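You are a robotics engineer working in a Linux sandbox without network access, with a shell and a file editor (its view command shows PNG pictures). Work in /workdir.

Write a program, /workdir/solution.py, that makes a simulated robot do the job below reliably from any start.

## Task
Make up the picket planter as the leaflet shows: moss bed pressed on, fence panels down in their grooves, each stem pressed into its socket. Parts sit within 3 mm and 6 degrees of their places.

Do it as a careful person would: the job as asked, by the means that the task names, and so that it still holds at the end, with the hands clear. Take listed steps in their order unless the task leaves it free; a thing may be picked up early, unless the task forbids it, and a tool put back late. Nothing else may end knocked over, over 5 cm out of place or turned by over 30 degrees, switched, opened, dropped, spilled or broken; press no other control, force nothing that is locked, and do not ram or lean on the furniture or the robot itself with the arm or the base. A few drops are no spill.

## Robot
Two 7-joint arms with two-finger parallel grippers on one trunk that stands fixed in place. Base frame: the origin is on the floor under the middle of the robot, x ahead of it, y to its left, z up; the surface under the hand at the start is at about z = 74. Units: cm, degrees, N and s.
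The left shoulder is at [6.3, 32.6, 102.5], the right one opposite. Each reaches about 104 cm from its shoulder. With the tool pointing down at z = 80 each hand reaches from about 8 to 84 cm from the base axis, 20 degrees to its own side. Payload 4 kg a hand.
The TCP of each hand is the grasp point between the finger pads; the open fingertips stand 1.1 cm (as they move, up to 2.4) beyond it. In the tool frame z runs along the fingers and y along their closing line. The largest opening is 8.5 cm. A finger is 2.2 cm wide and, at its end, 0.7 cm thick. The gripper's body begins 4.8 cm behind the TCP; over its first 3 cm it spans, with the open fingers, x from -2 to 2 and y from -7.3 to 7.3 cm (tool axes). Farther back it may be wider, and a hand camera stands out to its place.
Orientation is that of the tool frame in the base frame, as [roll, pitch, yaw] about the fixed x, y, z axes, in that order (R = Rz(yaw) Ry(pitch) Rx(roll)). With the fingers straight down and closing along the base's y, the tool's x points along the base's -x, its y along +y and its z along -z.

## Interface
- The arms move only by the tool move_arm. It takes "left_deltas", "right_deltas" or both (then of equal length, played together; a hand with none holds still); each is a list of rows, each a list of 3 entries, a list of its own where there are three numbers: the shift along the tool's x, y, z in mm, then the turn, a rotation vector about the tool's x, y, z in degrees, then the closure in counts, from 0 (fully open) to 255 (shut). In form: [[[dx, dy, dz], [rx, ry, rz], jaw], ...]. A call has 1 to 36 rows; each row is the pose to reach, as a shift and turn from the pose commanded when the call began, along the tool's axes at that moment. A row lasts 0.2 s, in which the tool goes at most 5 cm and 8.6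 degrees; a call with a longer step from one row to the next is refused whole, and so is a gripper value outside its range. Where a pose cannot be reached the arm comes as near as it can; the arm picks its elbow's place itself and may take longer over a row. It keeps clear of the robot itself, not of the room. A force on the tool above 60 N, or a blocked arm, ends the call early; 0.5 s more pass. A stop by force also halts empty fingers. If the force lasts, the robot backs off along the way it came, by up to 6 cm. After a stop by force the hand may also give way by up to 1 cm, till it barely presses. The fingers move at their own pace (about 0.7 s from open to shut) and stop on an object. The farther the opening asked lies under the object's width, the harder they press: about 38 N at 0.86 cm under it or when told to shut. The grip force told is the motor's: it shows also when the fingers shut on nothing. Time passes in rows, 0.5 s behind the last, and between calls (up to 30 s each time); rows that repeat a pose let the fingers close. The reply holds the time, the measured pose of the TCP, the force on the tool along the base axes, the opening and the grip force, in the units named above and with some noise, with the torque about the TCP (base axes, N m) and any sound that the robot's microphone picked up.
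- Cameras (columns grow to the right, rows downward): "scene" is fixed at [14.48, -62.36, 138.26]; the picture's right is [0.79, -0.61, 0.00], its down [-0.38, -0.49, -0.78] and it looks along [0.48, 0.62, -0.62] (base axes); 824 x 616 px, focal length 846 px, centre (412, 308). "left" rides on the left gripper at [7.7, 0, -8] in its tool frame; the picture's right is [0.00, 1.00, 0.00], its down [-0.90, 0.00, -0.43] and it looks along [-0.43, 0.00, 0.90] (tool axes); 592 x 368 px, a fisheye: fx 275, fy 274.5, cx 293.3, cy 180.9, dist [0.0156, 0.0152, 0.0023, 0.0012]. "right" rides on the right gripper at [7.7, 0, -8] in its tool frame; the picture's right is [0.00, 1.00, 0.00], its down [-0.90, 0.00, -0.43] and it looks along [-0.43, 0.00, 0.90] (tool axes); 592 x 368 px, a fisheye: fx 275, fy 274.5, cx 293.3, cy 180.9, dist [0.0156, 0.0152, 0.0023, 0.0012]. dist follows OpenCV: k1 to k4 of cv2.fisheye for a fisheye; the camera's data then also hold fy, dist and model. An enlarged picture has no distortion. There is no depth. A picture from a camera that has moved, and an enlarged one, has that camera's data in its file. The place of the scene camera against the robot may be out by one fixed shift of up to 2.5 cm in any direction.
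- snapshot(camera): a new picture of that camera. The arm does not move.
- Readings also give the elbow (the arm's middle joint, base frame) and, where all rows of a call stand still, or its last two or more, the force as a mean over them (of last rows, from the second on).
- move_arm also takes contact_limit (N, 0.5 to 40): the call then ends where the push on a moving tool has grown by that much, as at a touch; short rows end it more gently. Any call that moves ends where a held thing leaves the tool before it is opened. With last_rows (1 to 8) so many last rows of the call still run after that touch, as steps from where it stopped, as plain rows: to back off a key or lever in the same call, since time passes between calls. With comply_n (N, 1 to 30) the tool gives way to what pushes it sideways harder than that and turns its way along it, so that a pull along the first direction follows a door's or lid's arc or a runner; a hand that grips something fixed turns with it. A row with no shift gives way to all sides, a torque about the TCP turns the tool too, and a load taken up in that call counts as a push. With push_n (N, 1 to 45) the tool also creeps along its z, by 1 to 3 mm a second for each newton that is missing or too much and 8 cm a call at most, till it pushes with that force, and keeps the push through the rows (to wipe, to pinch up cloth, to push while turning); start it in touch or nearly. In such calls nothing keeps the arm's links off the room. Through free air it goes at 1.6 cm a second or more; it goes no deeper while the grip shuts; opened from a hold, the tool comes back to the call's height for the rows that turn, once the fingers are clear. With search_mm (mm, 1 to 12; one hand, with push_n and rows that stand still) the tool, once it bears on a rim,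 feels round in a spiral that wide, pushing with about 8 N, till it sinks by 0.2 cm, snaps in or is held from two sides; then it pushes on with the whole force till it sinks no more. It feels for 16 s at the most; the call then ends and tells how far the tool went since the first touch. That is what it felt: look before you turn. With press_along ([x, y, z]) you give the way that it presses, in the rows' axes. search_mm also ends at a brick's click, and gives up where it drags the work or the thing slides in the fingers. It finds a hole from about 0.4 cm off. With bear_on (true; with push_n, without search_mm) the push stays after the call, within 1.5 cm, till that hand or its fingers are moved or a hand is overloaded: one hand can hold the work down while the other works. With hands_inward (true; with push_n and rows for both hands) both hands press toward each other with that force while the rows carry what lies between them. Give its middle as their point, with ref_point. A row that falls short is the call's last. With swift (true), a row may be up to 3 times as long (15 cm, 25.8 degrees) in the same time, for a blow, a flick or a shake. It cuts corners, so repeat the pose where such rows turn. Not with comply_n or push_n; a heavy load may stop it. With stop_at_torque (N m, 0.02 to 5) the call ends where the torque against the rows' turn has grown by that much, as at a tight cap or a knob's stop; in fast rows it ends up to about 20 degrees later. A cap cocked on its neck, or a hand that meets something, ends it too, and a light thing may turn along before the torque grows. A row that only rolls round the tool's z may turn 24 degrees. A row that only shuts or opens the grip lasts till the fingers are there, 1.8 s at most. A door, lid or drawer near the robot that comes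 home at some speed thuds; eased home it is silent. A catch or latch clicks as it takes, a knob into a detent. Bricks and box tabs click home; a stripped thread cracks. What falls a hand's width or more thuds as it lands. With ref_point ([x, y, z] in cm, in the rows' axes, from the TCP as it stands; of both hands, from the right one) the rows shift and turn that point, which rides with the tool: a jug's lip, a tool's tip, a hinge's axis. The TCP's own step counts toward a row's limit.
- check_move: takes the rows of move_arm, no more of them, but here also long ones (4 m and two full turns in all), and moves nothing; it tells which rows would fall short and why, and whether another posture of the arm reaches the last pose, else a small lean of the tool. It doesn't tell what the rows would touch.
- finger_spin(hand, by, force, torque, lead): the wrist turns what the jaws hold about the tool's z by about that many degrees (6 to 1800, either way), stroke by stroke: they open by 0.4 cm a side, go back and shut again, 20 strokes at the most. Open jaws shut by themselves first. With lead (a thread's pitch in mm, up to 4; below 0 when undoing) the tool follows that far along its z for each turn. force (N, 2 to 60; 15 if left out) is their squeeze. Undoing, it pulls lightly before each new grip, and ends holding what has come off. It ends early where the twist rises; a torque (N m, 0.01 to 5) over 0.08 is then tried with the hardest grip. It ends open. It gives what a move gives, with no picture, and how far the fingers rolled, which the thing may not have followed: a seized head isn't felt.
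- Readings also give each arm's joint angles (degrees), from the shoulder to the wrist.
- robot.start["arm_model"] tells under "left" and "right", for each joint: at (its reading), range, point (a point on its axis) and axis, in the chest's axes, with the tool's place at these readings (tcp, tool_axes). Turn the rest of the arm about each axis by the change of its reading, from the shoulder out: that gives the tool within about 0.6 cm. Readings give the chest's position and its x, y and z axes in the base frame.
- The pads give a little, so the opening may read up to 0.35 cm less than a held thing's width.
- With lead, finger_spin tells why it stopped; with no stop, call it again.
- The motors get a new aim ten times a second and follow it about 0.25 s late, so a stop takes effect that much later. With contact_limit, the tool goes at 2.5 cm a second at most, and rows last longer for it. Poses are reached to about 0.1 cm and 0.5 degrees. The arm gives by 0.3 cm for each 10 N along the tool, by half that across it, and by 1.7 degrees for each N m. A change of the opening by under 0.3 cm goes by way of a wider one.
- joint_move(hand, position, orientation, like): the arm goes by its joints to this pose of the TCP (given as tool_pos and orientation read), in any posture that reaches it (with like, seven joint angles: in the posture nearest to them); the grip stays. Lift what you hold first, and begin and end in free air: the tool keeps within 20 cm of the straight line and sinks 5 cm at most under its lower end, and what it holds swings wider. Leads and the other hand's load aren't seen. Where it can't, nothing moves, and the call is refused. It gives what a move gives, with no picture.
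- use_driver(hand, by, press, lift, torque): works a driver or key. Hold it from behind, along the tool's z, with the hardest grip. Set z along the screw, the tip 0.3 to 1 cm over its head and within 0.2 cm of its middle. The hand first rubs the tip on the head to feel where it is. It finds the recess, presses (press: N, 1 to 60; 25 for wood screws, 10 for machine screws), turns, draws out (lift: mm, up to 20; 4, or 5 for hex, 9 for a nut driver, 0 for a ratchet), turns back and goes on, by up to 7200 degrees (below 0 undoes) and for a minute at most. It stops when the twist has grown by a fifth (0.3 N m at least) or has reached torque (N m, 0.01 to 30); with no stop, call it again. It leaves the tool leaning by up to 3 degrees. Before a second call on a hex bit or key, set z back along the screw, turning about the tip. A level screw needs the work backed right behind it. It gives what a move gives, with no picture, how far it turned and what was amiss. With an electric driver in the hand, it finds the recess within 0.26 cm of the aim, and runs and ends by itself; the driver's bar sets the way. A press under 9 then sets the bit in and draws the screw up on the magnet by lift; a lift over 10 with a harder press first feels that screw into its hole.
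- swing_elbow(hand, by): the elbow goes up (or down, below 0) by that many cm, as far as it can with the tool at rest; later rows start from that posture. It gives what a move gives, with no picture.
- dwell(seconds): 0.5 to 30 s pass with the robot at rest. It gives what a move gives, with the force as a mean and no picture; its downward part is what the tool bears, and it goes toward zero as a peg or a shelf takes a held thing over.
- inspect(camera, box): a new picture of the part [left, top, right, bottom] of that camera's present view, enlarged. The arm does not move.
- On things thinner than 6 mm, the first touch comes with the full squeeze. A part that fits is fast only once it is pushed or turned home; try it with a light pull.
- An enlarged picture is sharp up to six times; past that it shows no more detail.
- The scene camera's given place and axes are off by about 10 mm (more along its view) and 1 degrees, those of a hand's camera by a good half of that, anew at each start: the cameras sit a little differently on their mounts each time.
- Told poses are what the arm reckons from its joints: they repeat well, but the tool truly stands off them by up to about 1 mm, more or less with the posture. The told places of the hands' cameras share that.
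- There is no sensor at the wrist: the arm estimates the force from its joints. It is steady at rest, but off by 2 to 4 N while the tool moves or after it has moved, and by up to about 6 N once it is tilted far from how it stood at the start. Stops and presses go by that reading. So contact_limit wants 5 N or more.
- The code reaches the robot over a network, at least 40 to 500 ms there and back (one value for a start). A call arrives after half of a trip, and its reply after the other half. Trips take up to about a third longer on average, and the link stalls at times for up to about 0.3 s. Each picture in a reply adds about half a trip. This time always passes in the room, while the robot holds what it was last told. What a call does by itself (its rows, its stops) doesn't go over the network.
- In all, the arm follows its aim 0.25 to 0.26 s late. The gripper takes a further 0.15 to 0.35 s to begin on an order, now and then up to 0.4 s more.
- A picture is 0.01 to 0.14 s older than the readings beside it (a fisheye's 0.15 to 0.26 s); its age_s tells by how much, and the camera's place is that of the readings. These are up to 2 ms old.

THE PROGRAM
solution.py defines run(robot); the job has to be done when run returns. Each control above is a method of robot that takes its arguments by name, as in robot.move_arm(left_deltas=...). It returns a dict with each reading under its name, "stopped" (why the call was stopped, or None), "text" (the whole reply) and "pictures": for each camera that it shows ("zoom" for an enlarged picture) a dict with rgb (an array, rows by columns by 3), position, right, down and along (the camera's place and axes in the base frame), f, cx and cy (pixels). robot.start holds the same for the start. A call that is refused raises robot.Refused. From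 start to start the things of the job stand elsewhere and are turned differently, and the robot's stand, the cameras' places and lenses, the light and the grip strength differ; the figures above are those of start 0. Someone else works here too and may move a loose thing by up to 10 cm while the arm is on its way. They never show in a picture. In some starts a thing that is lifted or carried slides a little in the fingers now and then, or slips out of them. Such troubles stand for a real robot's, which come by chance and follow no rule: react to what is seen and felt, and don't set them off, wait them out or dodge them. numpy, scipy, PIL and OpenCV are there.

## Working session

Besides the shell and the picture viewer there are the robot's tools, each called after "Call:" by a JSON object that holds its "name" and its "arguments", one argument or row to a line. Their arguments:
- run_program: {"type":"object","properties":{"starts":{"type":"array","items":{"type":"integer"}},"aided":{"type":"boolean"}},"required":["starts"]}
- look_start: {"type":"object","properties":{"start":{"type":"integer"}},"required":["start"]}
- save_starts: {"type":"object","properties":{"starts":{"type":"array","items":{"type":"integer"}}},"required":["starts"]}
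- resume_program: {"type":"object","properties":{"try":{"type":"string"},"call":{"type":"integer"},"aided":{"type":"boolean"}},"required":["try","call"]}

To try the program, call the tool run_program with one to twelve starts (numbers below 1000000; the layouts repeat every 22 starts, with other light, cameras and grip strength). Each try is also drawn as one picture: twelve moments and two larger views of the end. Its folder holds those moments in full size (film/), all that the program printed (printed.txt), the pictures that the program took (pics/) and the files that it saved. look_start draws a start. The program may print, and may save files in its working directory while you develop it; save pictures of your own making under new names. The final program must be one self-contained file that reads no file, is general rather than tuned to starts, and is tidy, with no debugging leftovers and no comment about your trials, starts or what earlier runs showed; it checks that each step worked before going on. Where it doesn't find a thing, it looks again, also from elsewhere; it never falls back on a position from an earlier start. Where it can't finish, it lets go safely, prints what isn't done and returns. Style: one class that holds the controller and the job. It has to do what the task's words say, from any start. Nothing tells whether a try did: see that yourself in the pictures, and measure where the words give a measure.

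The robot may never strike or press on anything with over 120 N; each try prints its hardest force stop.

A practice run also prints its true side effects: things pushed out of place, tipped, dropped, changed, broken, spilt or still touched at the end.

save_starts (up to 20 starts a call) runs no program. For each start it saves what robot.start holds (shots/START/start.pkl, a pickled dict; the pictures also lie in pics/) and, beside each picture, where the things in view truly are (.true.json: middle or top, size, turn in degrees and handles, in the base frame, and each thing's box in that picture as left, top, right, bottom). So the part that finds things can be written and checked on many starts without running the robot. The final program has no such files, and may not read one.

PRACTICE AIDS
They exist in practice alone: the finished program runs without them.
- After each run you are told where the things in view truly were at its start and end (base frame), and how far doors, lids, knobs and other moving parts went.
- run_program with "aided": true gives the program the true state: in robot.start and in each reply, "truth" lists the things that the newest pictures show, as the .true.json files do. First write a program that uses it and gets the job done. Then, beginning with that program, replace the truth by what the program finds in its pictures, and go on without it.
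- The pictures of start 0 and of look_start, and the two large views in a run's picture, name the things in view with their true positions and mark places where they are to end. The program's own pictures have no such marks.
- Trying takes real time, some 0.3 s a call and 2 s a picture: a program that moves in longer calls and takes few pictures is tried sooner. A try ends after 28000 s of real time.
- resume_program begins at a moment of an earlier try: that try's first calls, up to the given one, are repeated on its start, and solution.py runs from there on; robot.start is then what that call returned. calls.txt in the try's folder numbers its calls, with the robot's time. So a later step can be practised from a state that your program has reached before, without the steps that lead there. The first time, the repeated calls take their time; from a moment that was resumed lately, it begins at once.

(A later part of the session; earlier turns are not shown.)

View /workdir/v/m1.png

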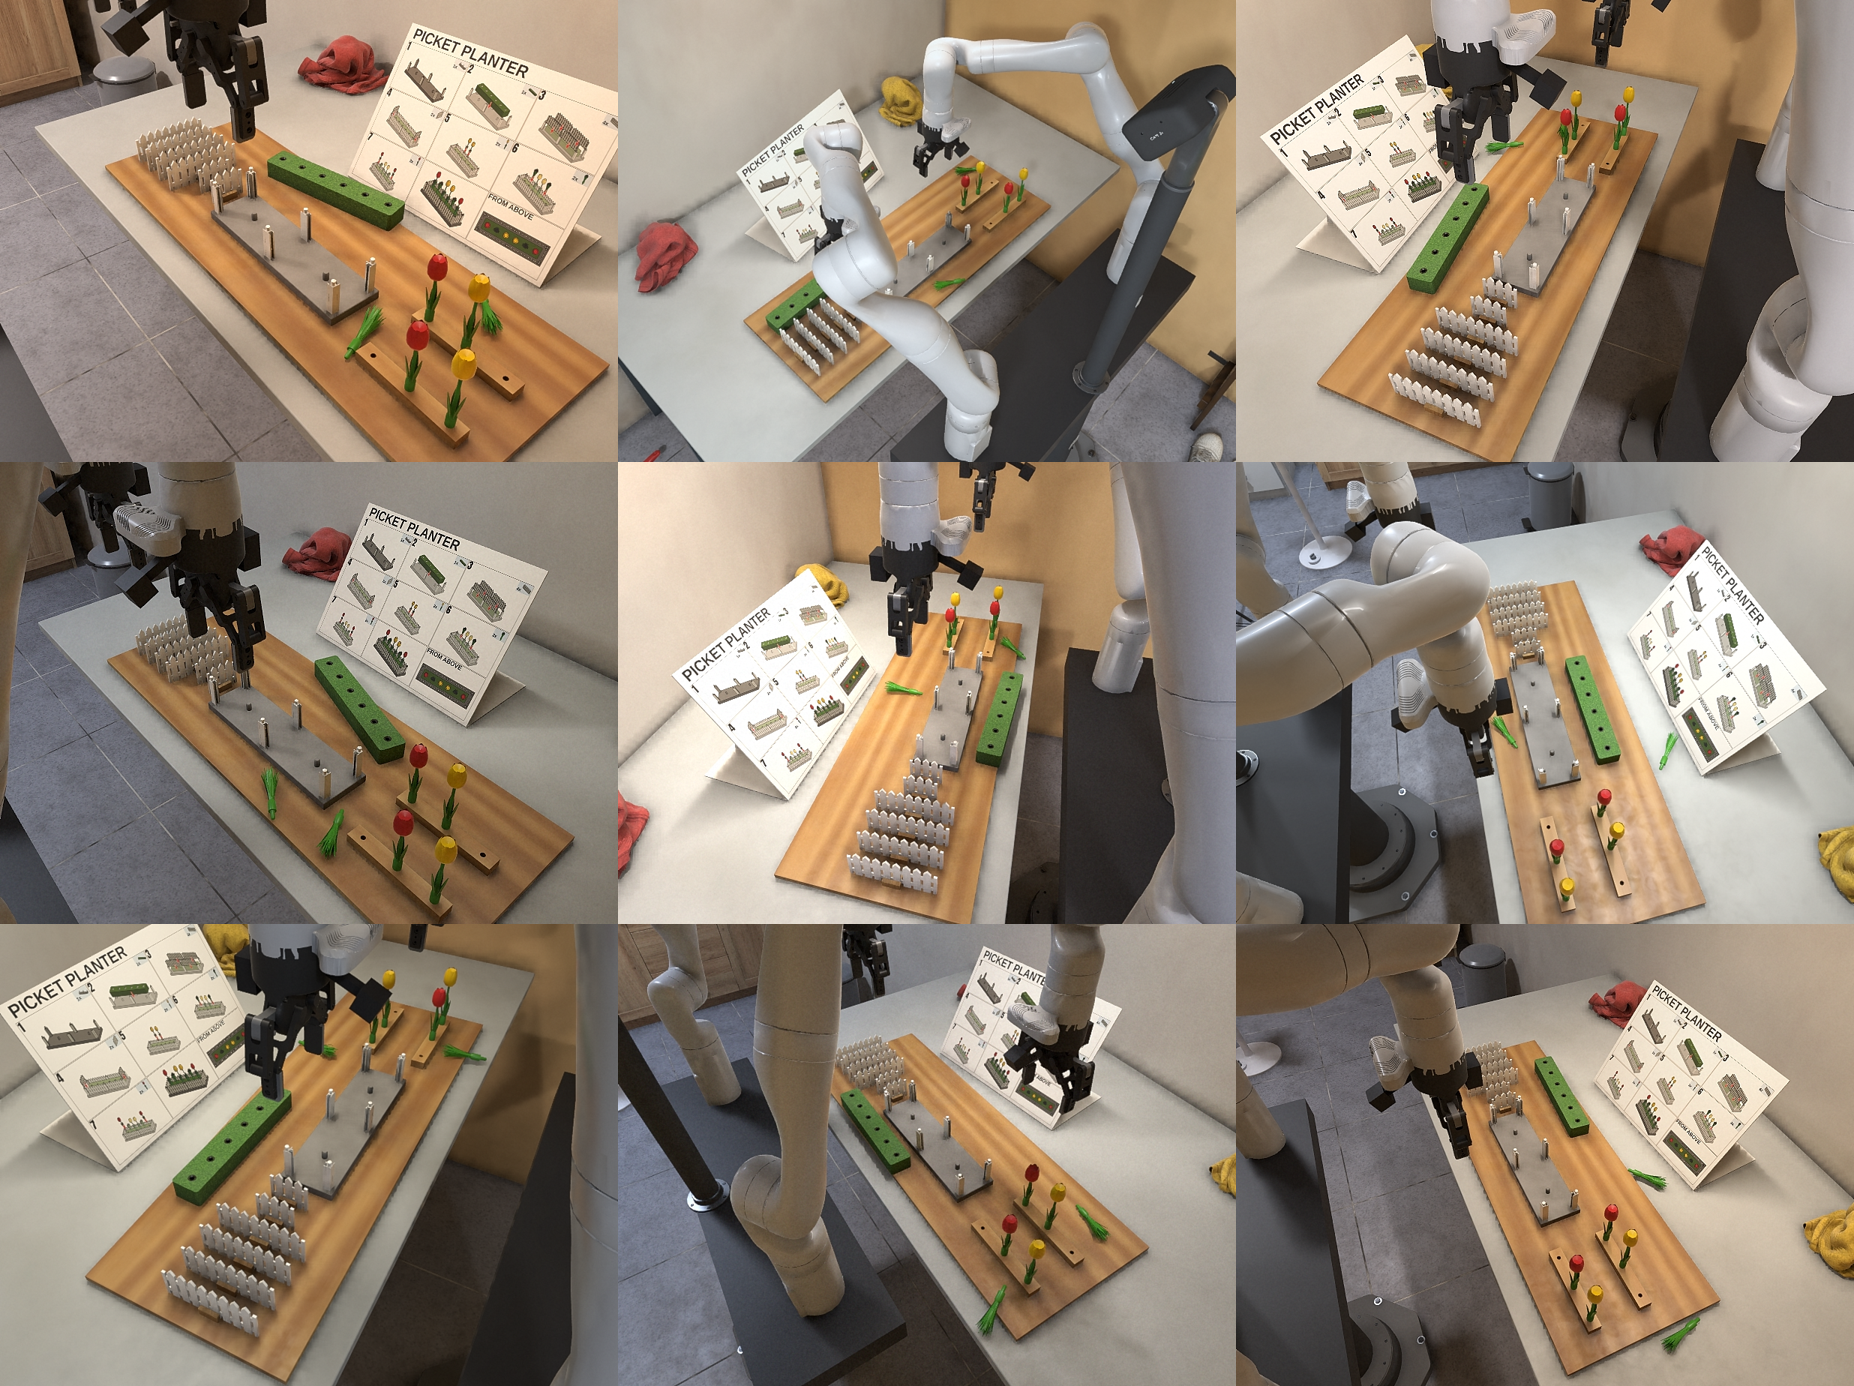

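```bash
cd /workdir; cat > lib0.py <<'E'
import numpy as np, pickle
from scipy.spatial.transform import Rotation as Rot
from PIL import Image
DOWN=np.diag([-1.,1,-1])
def Rz(a): return Rot.from_euler('z',a,degrees=True).as_matrix()
def Ry(a): return Rot.from_euler('y',a,degrees=True).as_matrix()
def Rx(a): return Rot.from_euler('x',a,degrees=True).as_matrix()
class B:
    def __init__(s,robot):
        s.r=robot; s.last=robot.start; s.jaw={'left':0,'right':0}; s.n=0
    def pose(s,h):
        return np.array(s.last[h+'_tool_pos'],float),Rot.from_euler('xyz',s.last[h+'_orientation'],degrees=True).as_matrix()
    def go(s,h,p=None,R=None,jaw=None,v=4.,w=8.,hold=1,**kw):
        p0,R0=s.pose(h)
        p=p0 if p is None else np.array(p,float); R=R0 if R is None else R
        if jaw is not None: s.jaw[h]=jaw
        d=R0.T@(p-p0); rv=Rot.from_matrix(R0.T@R).as_rotvec(degrees=True)
        n=int(min(36-hold,max(1,np.ceil(max(np.linalg.norm(d)/v,np.linalg.norm(rv)/w)))))
        rows=[[list(map(float,d*10*k/n)),list(map(float,rv*k/n)),int(s.jaw[h])] for k in list(range(1,n+1))+[n]*hold]
        s.last=s.r.move_arm(**{h+'_deltas':rows},**kw)
        return s.last
    def show(s,h,tag=''):
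        l=s.last
        print(tag,l['time_s'],l[h+'_tool_pos'],l[h+'_orientation'],'F',l[h+'_contact_force'],'T',l[h+'_torque'],'w',l[h+'_gripper_width'],l[h+'_finger_force'],'stop',l['stopped'])
    def save(s,pic,name):
        Image.fromarray(pic['rgb']).save(name+'.png'); pickle.dump(pic,open(name+'.pkl','wb'))
    def snap(s,c,name):
        o=s.r.snapshot(camera=c); s.save(o['pictures'][c],name); return o
    def zoom(s,c,box,name):
        o=s.r.inspect(camera=c,box=list(box)); s.save(o['pictures']['zoom'],name); return o
E
cat > ex1.py <<'E'
import time
def run(robot):
    b=B(robot)
    t=time.time()
    o=b.zoom('scene',[400,0,790,310],'leaf'); print(o.keys(),o['text'],{k:(v if k!='rgb' else v.shape) for k,v in o['pictures']['zoom'].items()},time.time()-t)
    o=b.go('left',[45,30,105],DOWN); print(o.keys(),o['text'],o['pictures'].keys(),time.time()-t)
    b.go('right',[56,-8,105],Ry(-35)@DOWN); b.show('right')
    b.snap('right','r1')
    o=b.zoom('right',[150,20,450,250],'r1z');print({k:(v if k!='rgb' else v.shape) for k,v in o['pictures']['zoom'].items()},time.time()-t)
    b.go('right',[52,-12,92],DOWN); b.show('right')
    b.snap('right','r2')
    b.zoom('right',[180,60,410,260],'r2z')
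    b.go('right',[50,-28,100],DOWN); b.show('right')
    b.snap('right','r3')
    b.zoom('right',[180,60,410,260],'r3z')
    b.go('left',[53,24,90],DOWN); b.show('left')
    b.snap('left','l1')
    b.zoom('left',[180,60,410,260],'l1z')
    b.zoom('scene',[110,110,310,270],'s_fence')
    b.zoom('scene',[340,310,460,420],'s_post')
    b.zoom('scene',[290,390,370,500],'s_tuft')
    b.zoom('scene',[450,400,590,590],'s_tulip')
    print(time.time()-t)
E
cat lib0.py ex1.py > solution.py
```

```text
(no output)
```

Call:
{"name": "run_program", "arguments": {
  "starts": [0],
  "aided": true
}}

```text
start 0: the program ran to its end; ended at 13 s after 18 calls; force stops 0; side effects: none; picture: runs/003_start0/film.png
truly, at the start (base frame, cm): long fence panel middle [53.0, 40.5, 78.1], turned 0.0 degrees; long fence panel middle [53.0, 36.3, 78.1], turned 0.0 degrees; long fence panel middle [53.0, 32.1, 78.1], turned 0.0 degrees; long fence panel middle [53.0, 27.9, 78.1], turned 0.0 degrees; short fence panel middle [53.0, 23.7, 78.1], turned 0.0 degrees; short fence panel middle [53.0, 19.5, 78.1], turned 0.0 degrees; moss bed middle [62.6, -5.8, 76.9], turned -89.0 degrees; red tulip middle [58.0, -24.5, 81.7], turned -90.0 degrees; grass tuft middle [73.2, -20.3, 75.7], turned 143.0 degrees; yellow tulip middle [58.0, -31.0, 82.3], turned -90.0 degrees; yellow tulip middle [47.5, -37.5, 82.3], turned -90.0 degrees; grass tuft middle [41.3, -15.5, 76.0], turned 121.0 degrees; red tulip middle [47.5, -31.0, 81.7], turned -90.0 degrees; planter base middle [52.0, 0.0, 79.0], turned -90.0 degrees; planter kit board middle [56.0, 0.0, 75.4], turned -90.0 degrees
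truly, at the end (base frame, cm): long fence panel middle [53.0, 40.5, 78.1], turned 0.0 degrees; long fence panel middle [53.0, 36.3, 78.1], turned 0.0 degrees; long fence panel middle [53.0, 32.1, 78.1], turned 0.0 degrees; long fence panel middle [53.0, 27.9, 78.1], turned 0.0 degrees; short fence panel middle [53.0, 23.7, 78.1], turned 0.0 degrees; short fence panel middle [53.0, 19.5, 78.1], turned 0.0 degrees; moss bed middle [62.6, -5.8, 76.9], turned -89.0 degrees; red tulip middle [58.0, -24.5, 81.7], turned -90.0 degrees; grass tuft middle [73.2, -20.3, 75.7], turned 143.0 degrees; yellow tulip middle [58.0, -31.0, 82.3], turned -90.0 degrees; yellow tulip middle [47.5, -37.5, 82.3], turned -90.0 degrees; grass tuft middle [41.3, -15.5, 76.0], turned 121.0 degrees; red tulip middle [47.5, -31.0, 81.7], turned -90.0 degrees; planter base middle [52.0, 0.0, 79.0], turned -90.0 degrees; planter kit board middle [56.0, 0.0, 75.4], turned -90.0 degrees; planter leaflet middle [90.8, 1.0, 87.3], turned -84.0 degrees
dict_keys(['stopped', 'text', '1.99 times; it has an f, cx and cy of its own', 'truth', 'pictures']) 1.99 times; it has an f, cx and cy of its own {'position': array([ 14.48, -62.36, 138.26]), 'right': array([ 0.7913, -0.6114,  0.    ]), 'down': array([-0.3791, -0.4907, -0.7846]), 'along': array([ 0.4797,  0.6208, -0.6201]), 'f': 1681.5, 'cx': 48.4, 'cy': 612.0, 'age_s': 0.094, 'rgb': (616, 824, 3)} 1.7725393772125244
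dict_keys(['stopped', 'text', 'time_s', 'left_tool_pos', 'left_orientation', 'left_contact_force', 'left_torque', 'left_gripper_width', 'left_finger_force', 'left_joint angles', 'left_elbow', 'right_tool_pos', 'right_orientation', 'right_contact_force', 'right_torque', 'right_gripper_width', 'right_finger_force', 'right_joint angles', 'right_elbow', "left joints allow a turn about the tool's z of", 'chest position', 'chest axes', 'truth', 'pictures']) time_s: 1.7
left_tool_pos: [45.03, 29.94, 105.02]
left_orientation: [-179.9, 0.1, -179.9]
left_contact_force: [1.9, -1.3, 1.8]
left_torque: [0.26, 0.01, 0.15]
left_gripper_width: 8.5
left_finger_force: 0.1
left_joint angles: [130.6, -45.5, 78.1, 93.9, 44.6, 95.6, 128.2]
left_elbow: [26.01, 54.79, 132.41]
right_tool_pos: [41.01, -20.96, 111.18]
right_orientation: [179.9, 0.1, -179.9]
right_contact_force: [-1.4, 1.0, 1.8]
right_torque: [-0.18, -0.25, 0.01]
right_gripper_width: 8.5
right_finger_force: 0.1
right_joint angles: [-33.5, 20.2, -73.8, 84.6, 19.3, 89.4, 140.6]
right_elbow: [17.11, -41.49, 142.22]
left joints allow a turn about the tool's z of: [60.0, -350.0]
chest position: [0.02, 0.01, 102.47]
chest axes: [[1.0, 0.0001, 0.0], [-0.0001, 1.0, 0.0], [0.0, 0.0, 1.0]] dict_keys([]) 3.7045788764953613
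 3.7 [55.92, -7.94, 105.02] [-179.8, 34.6, -180.0] F [-0.4, 2.3, 0.4] T [-0.31, -0.03, -0.02] w 8.5 0.0 stop None
{'position': array([ 45.02,  -7.98, 107.32]), 'right': array([ 0.0023,  1.    , -0.0028]), 'down': array([0.4969, 0.0013, 0.8678]), 'along': array([ 0.8678, -0.0033, -0.4969]), 'f': 432.0, 'cx': 279.5, 'cy': 394.5, 'age_s': 0.233, 'rgb': (592, 592, 3)} 9.745545387268066
 6.2 [52.06, -12.04, 91.93] [179.7, 0.4, -179.9] F [-0.4, 0.0, 0.9] T [-0.04, -0.31, 0.22] w 8.5 0.1 stop None
 8.6 [50.07, -27.96, 100.1] [180.0, 0.0, 179.8] F [-0.8, 1.1, 1.8] T [0.0, -0.34, 0.19] w 8.5 0.1 stop None
 11.0 [52.97, 23.92, 89.93] [180.0, 0.0, -179.9] F [1.6, 0.5, 1.9] T [-0.15, 0.19, 0.1] w 8.5 0.1 stop None
33.05375289916992
```

```bash
cd /workdir; ls -R runs/003_start0; cat runs/003_start0/calls.txt | cut -c1-200 | head -8
```

```text
runs/003_start0:
calls.txt
film
film.png
l1.pkl
l1.png
l1z.pkl
l1z.png
leaf.pkl
leaf.png
pics
printed.txt
r1.pkl
r1.png
r1z.pkl
r1z.png
r2.pkl
r2.png
r2z.pkl
r2z.png
r3.pkl
r3.png
r3z.pkl
r3z.png
s_fence.pkl
s_fence.png
s_post.pkl
s_post.png
s_tuft.pkl
s_tuft.png
s_tulip.pkl
s_tulip.png
solution.py

runs/003_start0/film:
00_0s.png
01_0s.png
02_6s.png
03_6s.png
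04_6s.png
05_6s.png
06_11s.png
07_11s.png
08_11s.png
09_11s.png
10_13s.png
11_13s.png

runs/003_start0/pics:
000_left.json
000_left.png
000_right.json
000_right.png
000_scene.json
000_scene.png
001_zoom.json
001_zoom.png
004_right.json
004_right.png
005_zoom.json
005_zoom.png
008_right.json
008_right.png
009_zoom.json
009_zoom.png
011_right.json
011_right.png
012_zoom.json
012_zoom.png
014_left.json
014_left.png
015_zoom.json
015_zoom.png
017_zoom.json
017_zoom.png
018_zoom.json
018_zoom.png
019_zoom.json
019_zoom.png
020_zoom.json
020_zoom.png
1 0.1 s inspect
2 1.7 s move_arm
3 3.7 s move_arm
4 3.8 s snapshot
5 4.1 s inspect
6 6.2 s move_arm
7 6.3 s snapshot
8 6.5 s inspect
```

View /workdir/runs/003_start0/r1z.png

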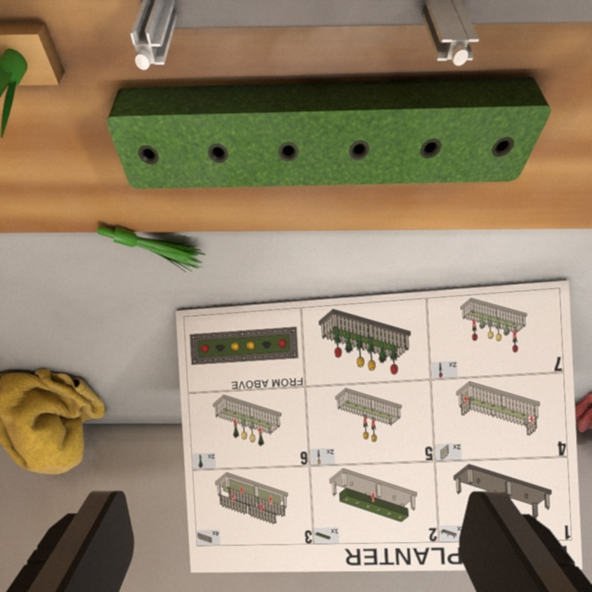

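View /workdir/runs/003_start0/leaf.png

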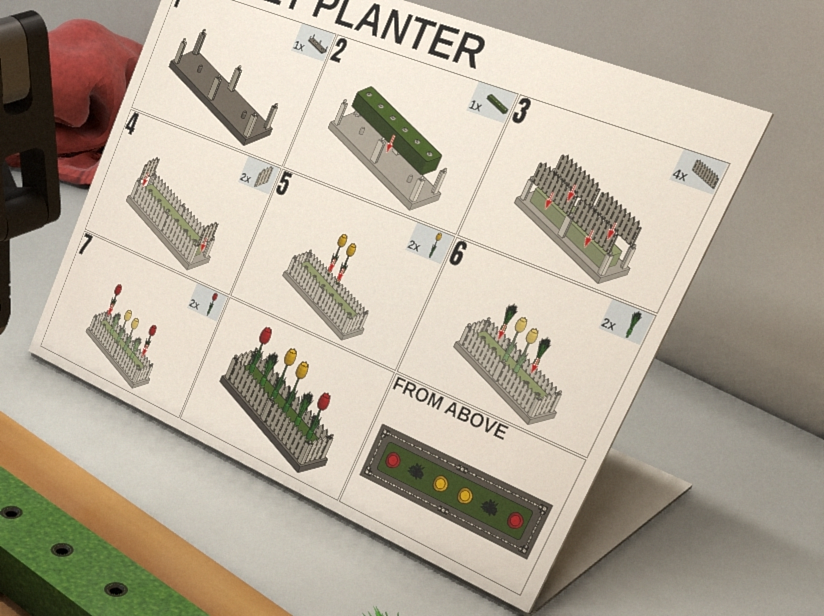

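View /workdir/runs/003_start0/r2z.png

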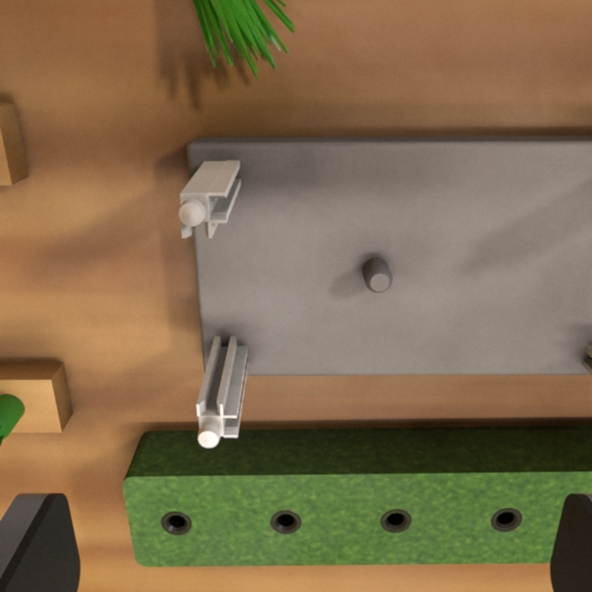

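View /workdir/runs/003_start0/s_fence.png

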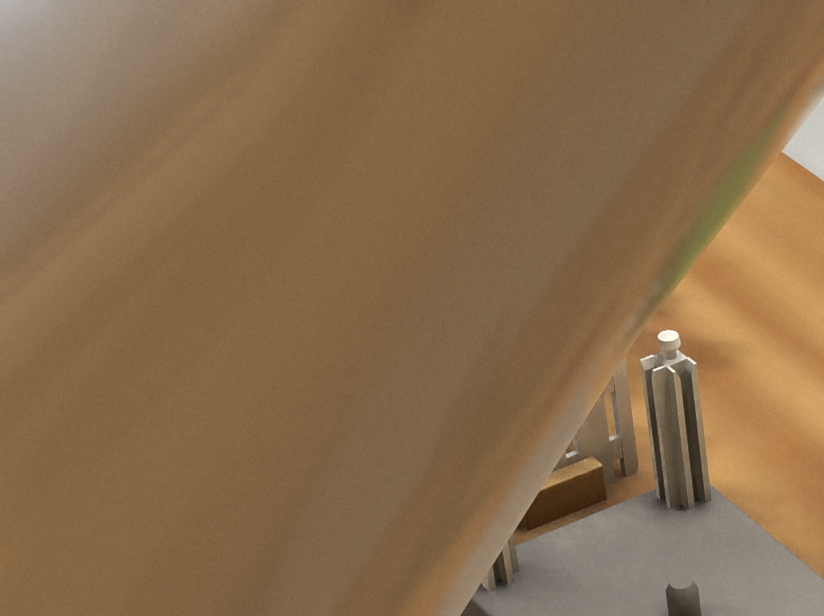

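View /workdir/runs/003_start0/s_post.png

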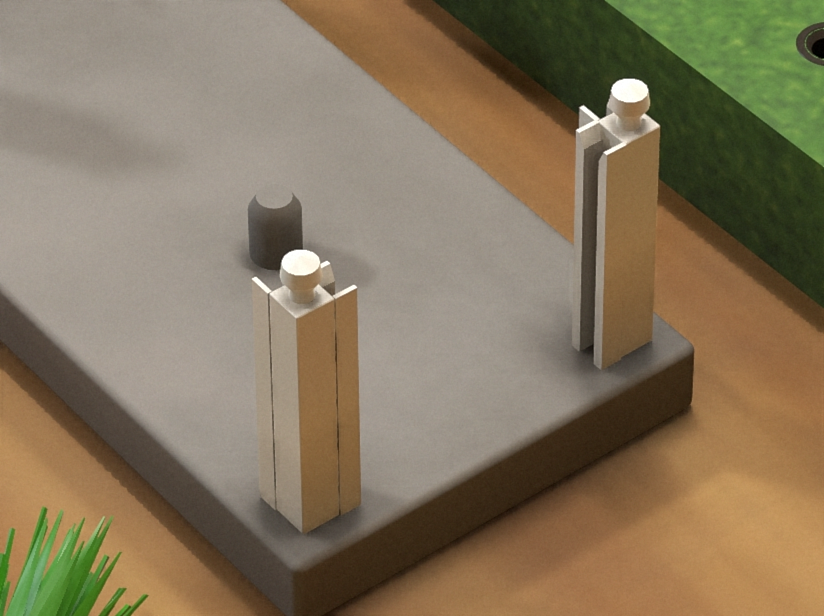

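View /workdir/runs/003_start0/s_tuft.png

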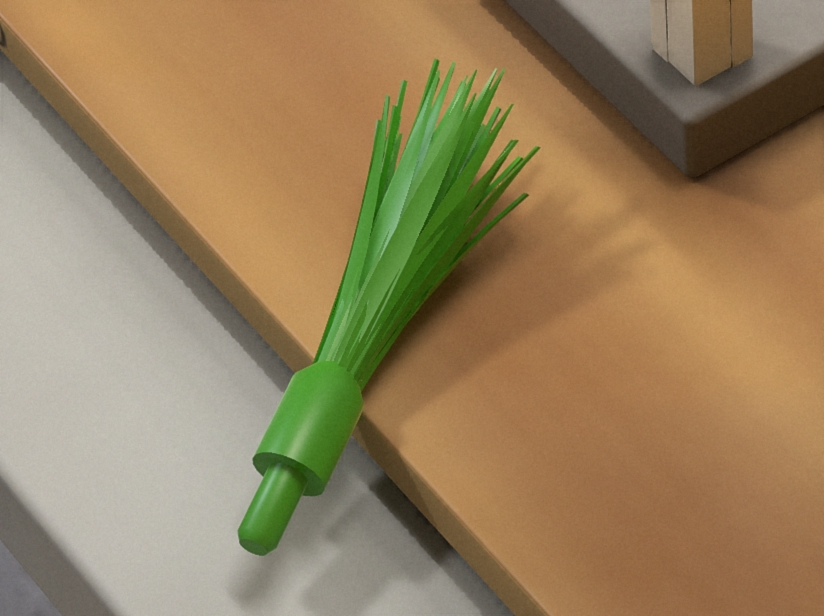

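View /workdir/runs/003_start0/s_tulip.png

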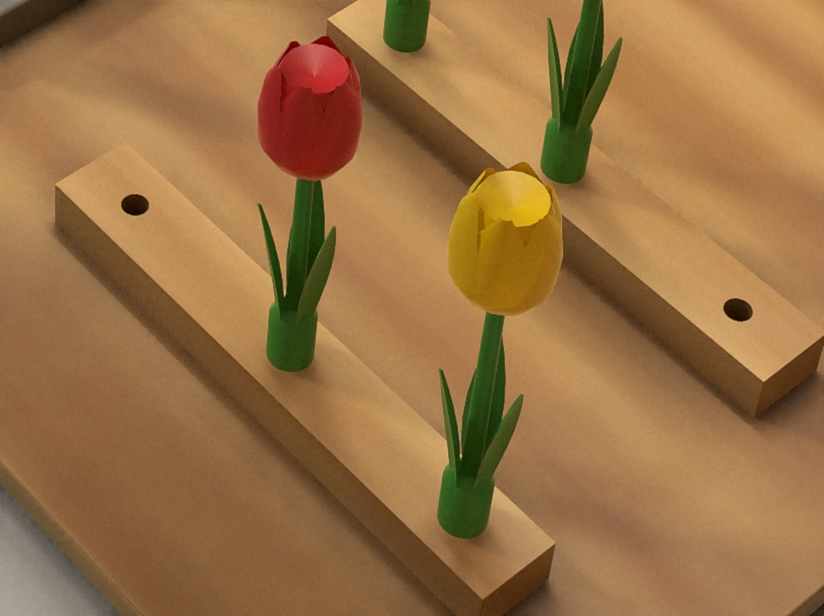

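```bash
cd /workdir; cat >> lib0.py <<'E'
CAMP=np.array([7.7,0,-8.]); _a=np.radians(25.5)
CAMR=np.array([[0,1,0],[-np.cos(_a),0,-np.sin(_a)],[-np.sin(_a),0,np.cos(_a)]]).T
def fish(Pc,f=275.,fy=274.5,cx=293.3,cy=180.9,k=(0.0156,0.0152,0.0023,0.0012)):
    Pc=np.atleast_2d(Pc); r=np.hypot(Pc[:,0],Pc[:,1])+1e-12; t=np.arctan2(r,Pc[:,2])
    td=t*(1+k[0]*t**2+k[1]*t**4+k[2]*t**6+k[3]*t**8)
    return np.c_[f*td*Pc[:,0]/r+cx,fy*td*Pc[:,1]/r+cy]
def look(s,h,P,rad,name):
    p,R=s.pose(h); Pc=(R@CAMR).T@(np.array(P)-(p+R@CAMP)); u=fish(Pc)[0]; r=275*rad/np.linalg.norm(Pc)
    box=[int(max(0,u[0]-r)),int(max(0,u[1]-r)),int(min(592,u[0]+r)),int(min(368,u[1]+r))]
    o=s.r.inspect(camera=h,box=box); pic=o['pictures']['zoom']; pic['tool']=(p,R); pic['hand']=h; pic['width']=s.last[h+'_gripper_width']; pic['truth']=o.get('truth'); s.save(pic,name)
B.look=look
def aim(P,R,dist):
    return np.array(P)-R@CAMR[:,2]*dist-R@CAMP
E
cat > ex2.py <<'E'
def run(robot):
    b=B(robot)
    M=[62.6,-5.8,78.6]
    b.go('left',[35,45,110],DOWN)
    for h in ('right','left'):
        k=0
        for yaw,tilt,roll,d in [(0,0,0,28),(0,25,0,30),(0,-20,0,32),(60,0,0,30),(120,10,0,32),(170,10,0,32),(60,10,20,32),(0,10,-25,32),(-60,0,0,30),(-90,20,0,35),(0,0,0,22)]:
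            if h=='left': yaw=-yaw
            R=Rz(yaw)@Ry(tilt)@Rx(roll)@DOWN
            b.go(h,aim(M,R,d),R,hold=3); b.show(h,k)
            b.look(h,M,13,f'c_{h}_{k}'); k+=1
        if h=='right':
            R=Ry(25.5)@DOWN
            for n,P in enumerate([(48.3,-15.3,82),(55.7,-15.3,82),(48.3,0,82),(55.7,0,82)]):
                b.go(h,aim(P,R,18),R,hold=3); b.look(h,P,2.5,f'post{n}')
            b.go(h,[35,-45,110],DOWN)
    h='left'
    R=Ry(25.5)@DOWN
    for n,P in enumerate([(48.3,15.3,82),(55.7,15.3,82)]):
        b.go(h,aim(P,R,18),R,hold=3); b.look(h,P,2.5,f'post{n+4}')
    P=(53,26,81);b.go(h,aim(P,R,22),R,hold=3); b.look(h,P,9,'racktop')
    R=Rz(-90)@Ry(-25)@DOWN; P=(53,40.5,78)
    b.go(h,aim(P,R,25)+[0,0,4],R,hold=3);b.go(h,aim(P,R,25),R,hold=3); b.show(h); b.look(h,P,8,'rackside'); b.look(h,(47.5,40.5,78),4,'rackside2')
    R=Rz(0)@Ry(-20)@DOWN; P=(53,21.6,78)
    b.go(h,[45,45,105]);b.go(h,aim(P,R,25),R,hold=3); b.show(h); b.look(h,P,5,'rackend')
    b.go(h,[40,40,100],DOWN)
    for j in (0,150,200,235,255):
        b.go(h,jaw=j,hold=6); b.show(h,j); b.save(robot.snapshot(camera=h)['pictures'][h],f'jaw{j}')
    b.zoom(h,[230,210,360,340],'jawz')
E
cat lib0.py ex2.py > solution.py
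```

```text
(no output)
```

Call:
{"name": "run_program", "arguments": {
  "starts": [0]
}}

```text
start 0: the program ran to its end; ended at 92 s after 79 calls; force stops 0; side effects: none; picture: runs/004_start0/film.png
truly, at the start (base frame, cm): long fence panel middle [53.0, 40.5, 78.1], turned 0.0 degrees; long fence panel middle [53.0, 36.3, 78.1], turned 0.0 degrees; long fence panel middle [53.0, 32.1, 78.1], turned 0.0 degrees; long fence panel middle [53.0, 27.9, 78.1], turned 0.0 degrees; short fence panel middle [53.0, 23.7, 78.1], turned 0.0 degrees; short fence panel middle [53.0, 19.5, 78.1], turned 0.0 degrees; moss bed middle [62.6, -5.8, 76.9], turned -89.0 degrees; red tulip middle [58.0, -24.5, 81.7], turned -90.0 degrees; grass tuft middle [73.2, -20.3, 75.7], turned 143.0 degrees; yellow tulip middle [58.0, -31.0, 82.3], turned -90.0 degrees; yellow tulip middle [47.5, -37.5, 82.3], turned -90.0 degrees; grass tuft middle [41.3, -15.5, 76.0], turned 121.0 degrees; red tulip middle [47.5, -31.0, 81.7], turned -90.0 degrees; planter base middle [52.0, 0.0, 79.0], turned -90.0 degrees; planter kit board middle [56.0, 0.0, 75.4], turned -90.0 degrees
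truly, at the end (base frame, cm): long fence panel middle [53.0, 40.5, 78.1], turned 0.0 degrees; long fence panel middle [53.0, 36.3, 78.1], turned 0.0 degrees; long fence panel middle [53.0, 32.1, 78.1], turned 0.0 degrees; long fence panel middle [53.0, 27.9, 78.1], turned 0.0 degrees; short fence panel middle [53.0, 23.7, 78.1], turned 0.0 degrees; short fence panel middle [53.0, 19.5, 78.1], turned 0.0 degrees; moss bed middle [62.6, -5.8, 76.9], turned -89.0 degrees; red tulip middle [58.0, -24.5, 81.7], turned -90.0 degrees; grass tuft middle [73.2, -20.3, 75.7], turned 143.0 degrees; yellow tulip middle [58.0, -31.0, 82.3], turned -90.0 degrees; yellow tulip middle [47.5, -37.5, 82.3], turned -90.0 degrees; grass tuft middle [41.3, -15.5, 76.0], turned 121.0 degrees; red tulip middle [47.5, -31.0, 81.7], turned -90.0 degrees
.2] F [0.3, 0.4, 1.5] T [0.01, -0.04, 0.3] w 8.5 0.0 stop None
7 19.6 [59.77, -1.62, 98.08] [-164.8, -9.2, -158.7] F [0.6, 0.6, 0.4] T [-0.27, 0.02, 0.04] w 8.5 0.1 stop None
8 23.3 [59.96, -1.28, 97.61] [-179.9, 0.0, 119.7] F [-0.6, 0.6, 1.2] T [-0.09, -0.12, 0.25] w 8.5 0.0 stop None
9 25.9 [62.63, -6.93, 103.34] [180.0, -20.0, 90.1] F [-0.9, 1.8, 1.2] T [-0.43, -0.25, 0.13] w 8.5 0.2 stop None
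10 29.9 [60.84, -5.82, 90.41] [179.7, 0.0, -180.0] F [-0.3, 1.3, 1.8] T [-0.31, -0.12, 0.14] w 8.5 0.1 stop None
0 47.5 [53.01, 5.74, 99.12] [180.0, 0.0, -179.9] F [0.0, 0.8, 1.8] T [-0.05, -0.1, 0.21] w 8.5 0.0 stop None
1 48.7 [53.2, 5.74, 99.19] [-179.6, -0.3, -179.4] F [0.3, 0.6, 1.4] T [-0.07, 0.02, 0.28] w 8.5 0.0 stop None
2 49.9 [53.17, 5.59, 99.18] [-179.7, 0.5, -179.4] F [0.7, 0.7, 1.5] T [-0.11, 0.04, 0.27] w 8.5 0.0 stop None
3 51.1 [53.37, 5.54, 99.16] [-179.3, 0.8, -179.9] F [0.5, 0.7, 1.0] T [-0.15, -0.04, 0.33] w 8.5 0.1 stop None
4 52.3 [53.56, 5.58, 99.24] [-179.4, 0.8, 179.2] F [1.0, 0.3, 0.9] T [-0.1, 0.04, 0.3] w 8.5 0.1 stop None
5 53.4 [53.72, 5.57, 99.26] [-179.4, 0.8, 178.7] F [0.5, 0.6, 0.7] T [-0.14, 0.01, 0.25] w 8.5 0.1 stop None
6 54.6 [53.72, 5.58, 99.26] [-179.4, 0.8, 178.7] F [0.6, 0.3, 1.0] T [-0.12, 0.04, 0.24] w 8.5 0.0 stop None
7 57.0 [59.91, 3.02, 98.3] [-154.6, -10.2, 179.7] F [1.6, -1.7, 1.2] T [0.18, 0.18, 0.05] w 8.5 0.0 stop None
8 58.6 [59.9, -0.43, 98.11] [-162.3, -10.1, -164.3] F [1.3, 0.1, -0.3] T [0.08, 0.0, 0.04] w 8.5 0.1 stop None
9 59.8 [60.06, -0.45, 98.32] [-162.3, -10.7, -161.8] F [0.9, 0.3, 0.0] T [0.04, 0.01, 0.13] w 8.5 0.1 stop None
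10 61.0 [60.04, -0.46, 98.3] [-162.3, -10.8, -161.8] F [1.3, 0.6, 0.1] T [-0.01, 0.05, 0.13] w 8.5 0.0 stop None
 70.9 [54.63, 37.03, 93.09] [-169.5, -1.4, 137.4] F [1.6, 0.0, 1.9] T [0.0, 0.14, 0.06] w 8.5 0.1 stop None
 75.6 [45.21, 21.58, 90.61] [180.0, 20.1, -179.7] F [-0.9, 1.7, 0.1] T [-0.35, -0.18, 0.22] w 8.5 0.1 stop None
0 80.0 [40.0, 39.96, 99.99] [-179.9, -0.2, 179.8] F [2.9, 0.3, 0.0] T [0.04, 0.55, 0.2] w 8.5 0.0 stop None
150 83.1 [40.0, 39.96, 99.99] [-179.9, -0.2, 179.8] F [2.9, 0.4, 0.2] T [0.0, 0.58, 0.22] w 3.53 0.1 stop None
200 85.8 [40.01, 39.96, 99.99] [-179.9, -0.2, 179.8] F [2.8, 0.4, 0.2] T [0.0, 0.57, 0.22] w 1.85 0.0 stop None
235 88.7 [40.0, 39.96, 99.99] [-179.9, -0.2, 179.8] F [2.7, 0.4, 0.4] T [0.0, 0.55, 0.24] w 0.66 0.0 stop None
255 91.2 [40.01, 39.96, 99.99] [-179.9, -0.2, 179.8] F [2.7, 0.6, 0.3] T [-0.01, 0.53, 0.25] w 0.0 30.8 stop None
```

```bash
cd /workdir; cat runs/004_start0/printed.txt | head -12; python3 -c "
from PIL import Image
d='runs/004_start0/'
W=Image.new('RGB',(592*3,592*2))
for i,n in enumerate(['post0','post1','post2','post3','racktop','rackside']):
    W.paste(Image.open(d+n+'.png'),((i%3)*592,(i//3)*592))
W.save('v/a.png')
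W=Image.new('RGB',(592*3,592+368))
for i,n in enumerate(['rackside2','rackend','jawz','jaw0','jaw200','jaw255']):
    W.paste(Image.open(d+n+'.png'),((i%3)*592,(i//3)*592))
W.save('v/b.png')
"
```

```text
0 4.8 [58.17, -5.8, 95.91] [179.9, 0.0, -179.9] F [-0.9, 0.3, 0.2] T [-0.15, -0.17, 0.23] w 8.5 0.1 stop None
1 6.8 [62.37, -5.85, 97.06] [179.9, -13.3, 180.0] F [-0.5, -0.2, 2.0] T [0.12, -0.37, 0.21] w 8.5 0.1 stop None
2 10.2 [49.68, -5.77, 96.14] [180.0, 20.0, -179.8] F [0.7, 0.0, 0.7] T [-0.05, 0.17, 0.15] w 8.5 0.1 stop None
3 13.2 [59.59, -10.15, 97.54] [-179.7, 0.8, -122.5] F [-0.5, 0.3, 0.6] T [-0.02, -0.22, 0.16] w 8.5 0.1 stop None
4 14.3 [59.6, -10.21, 97.62] [-179.5, 0.7, -122.2] F [1.0, 0.0, 0.6] T [0.06, 0.06, 0.28] w 8.5 0.1 stop None
5 15.5 [59.53, -10.15, 97.66] [-179.4, 0.7, -122.1] F [0.3, 0.3, 1.9] T [0.01, -0.04, 0.29] w 8.5 0.0 stop None
6 16.7 [59.54, -10.16, 97.65] [-179.5, 0.7, -122.2] F [0.3, 0.4, 1.5] T [0.01, -0.04, 0.3] w 8.5 0.0 stop None
7 19.6 [59.77, -1.62, 98.08] [-164.8, -9.2, -158.7] F [0.6, 0.6, 0.4] T [-0.27, 0.02, 0.04] w 8.5 0.1 stop None
8 23.3 [59.96, -1.28, 97.61] [-179.9, 0.0, 119.7] F [-0.6, 0.6, 1.2] T [-0.09, -0.12, 0.25] w 8.5 0.0 stop None
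9 25.9 [62.63, -6.93, 103.34] [180.0, -20.0, 90.1] F [-0.9, 1.8, 1.2] T [-0.43, -0.25, 0.13] w 8.5 0.2 stop None
10 29.9 [60.84, -5.82, 90.41] [179.7, 0.0, -180.0] F [-0.3, 1.3, 1.8] T [-0.31, -0.12, 0.14] w 8.5 0.1 stop None
0 47.5 [53.01, 5.74, 99.12] [180.0, 0.0, -179.9] F [0.0, 0.8, 1.8] T [-0.05, -0.1, 0.21] w 8.5 0.0 stop None
```

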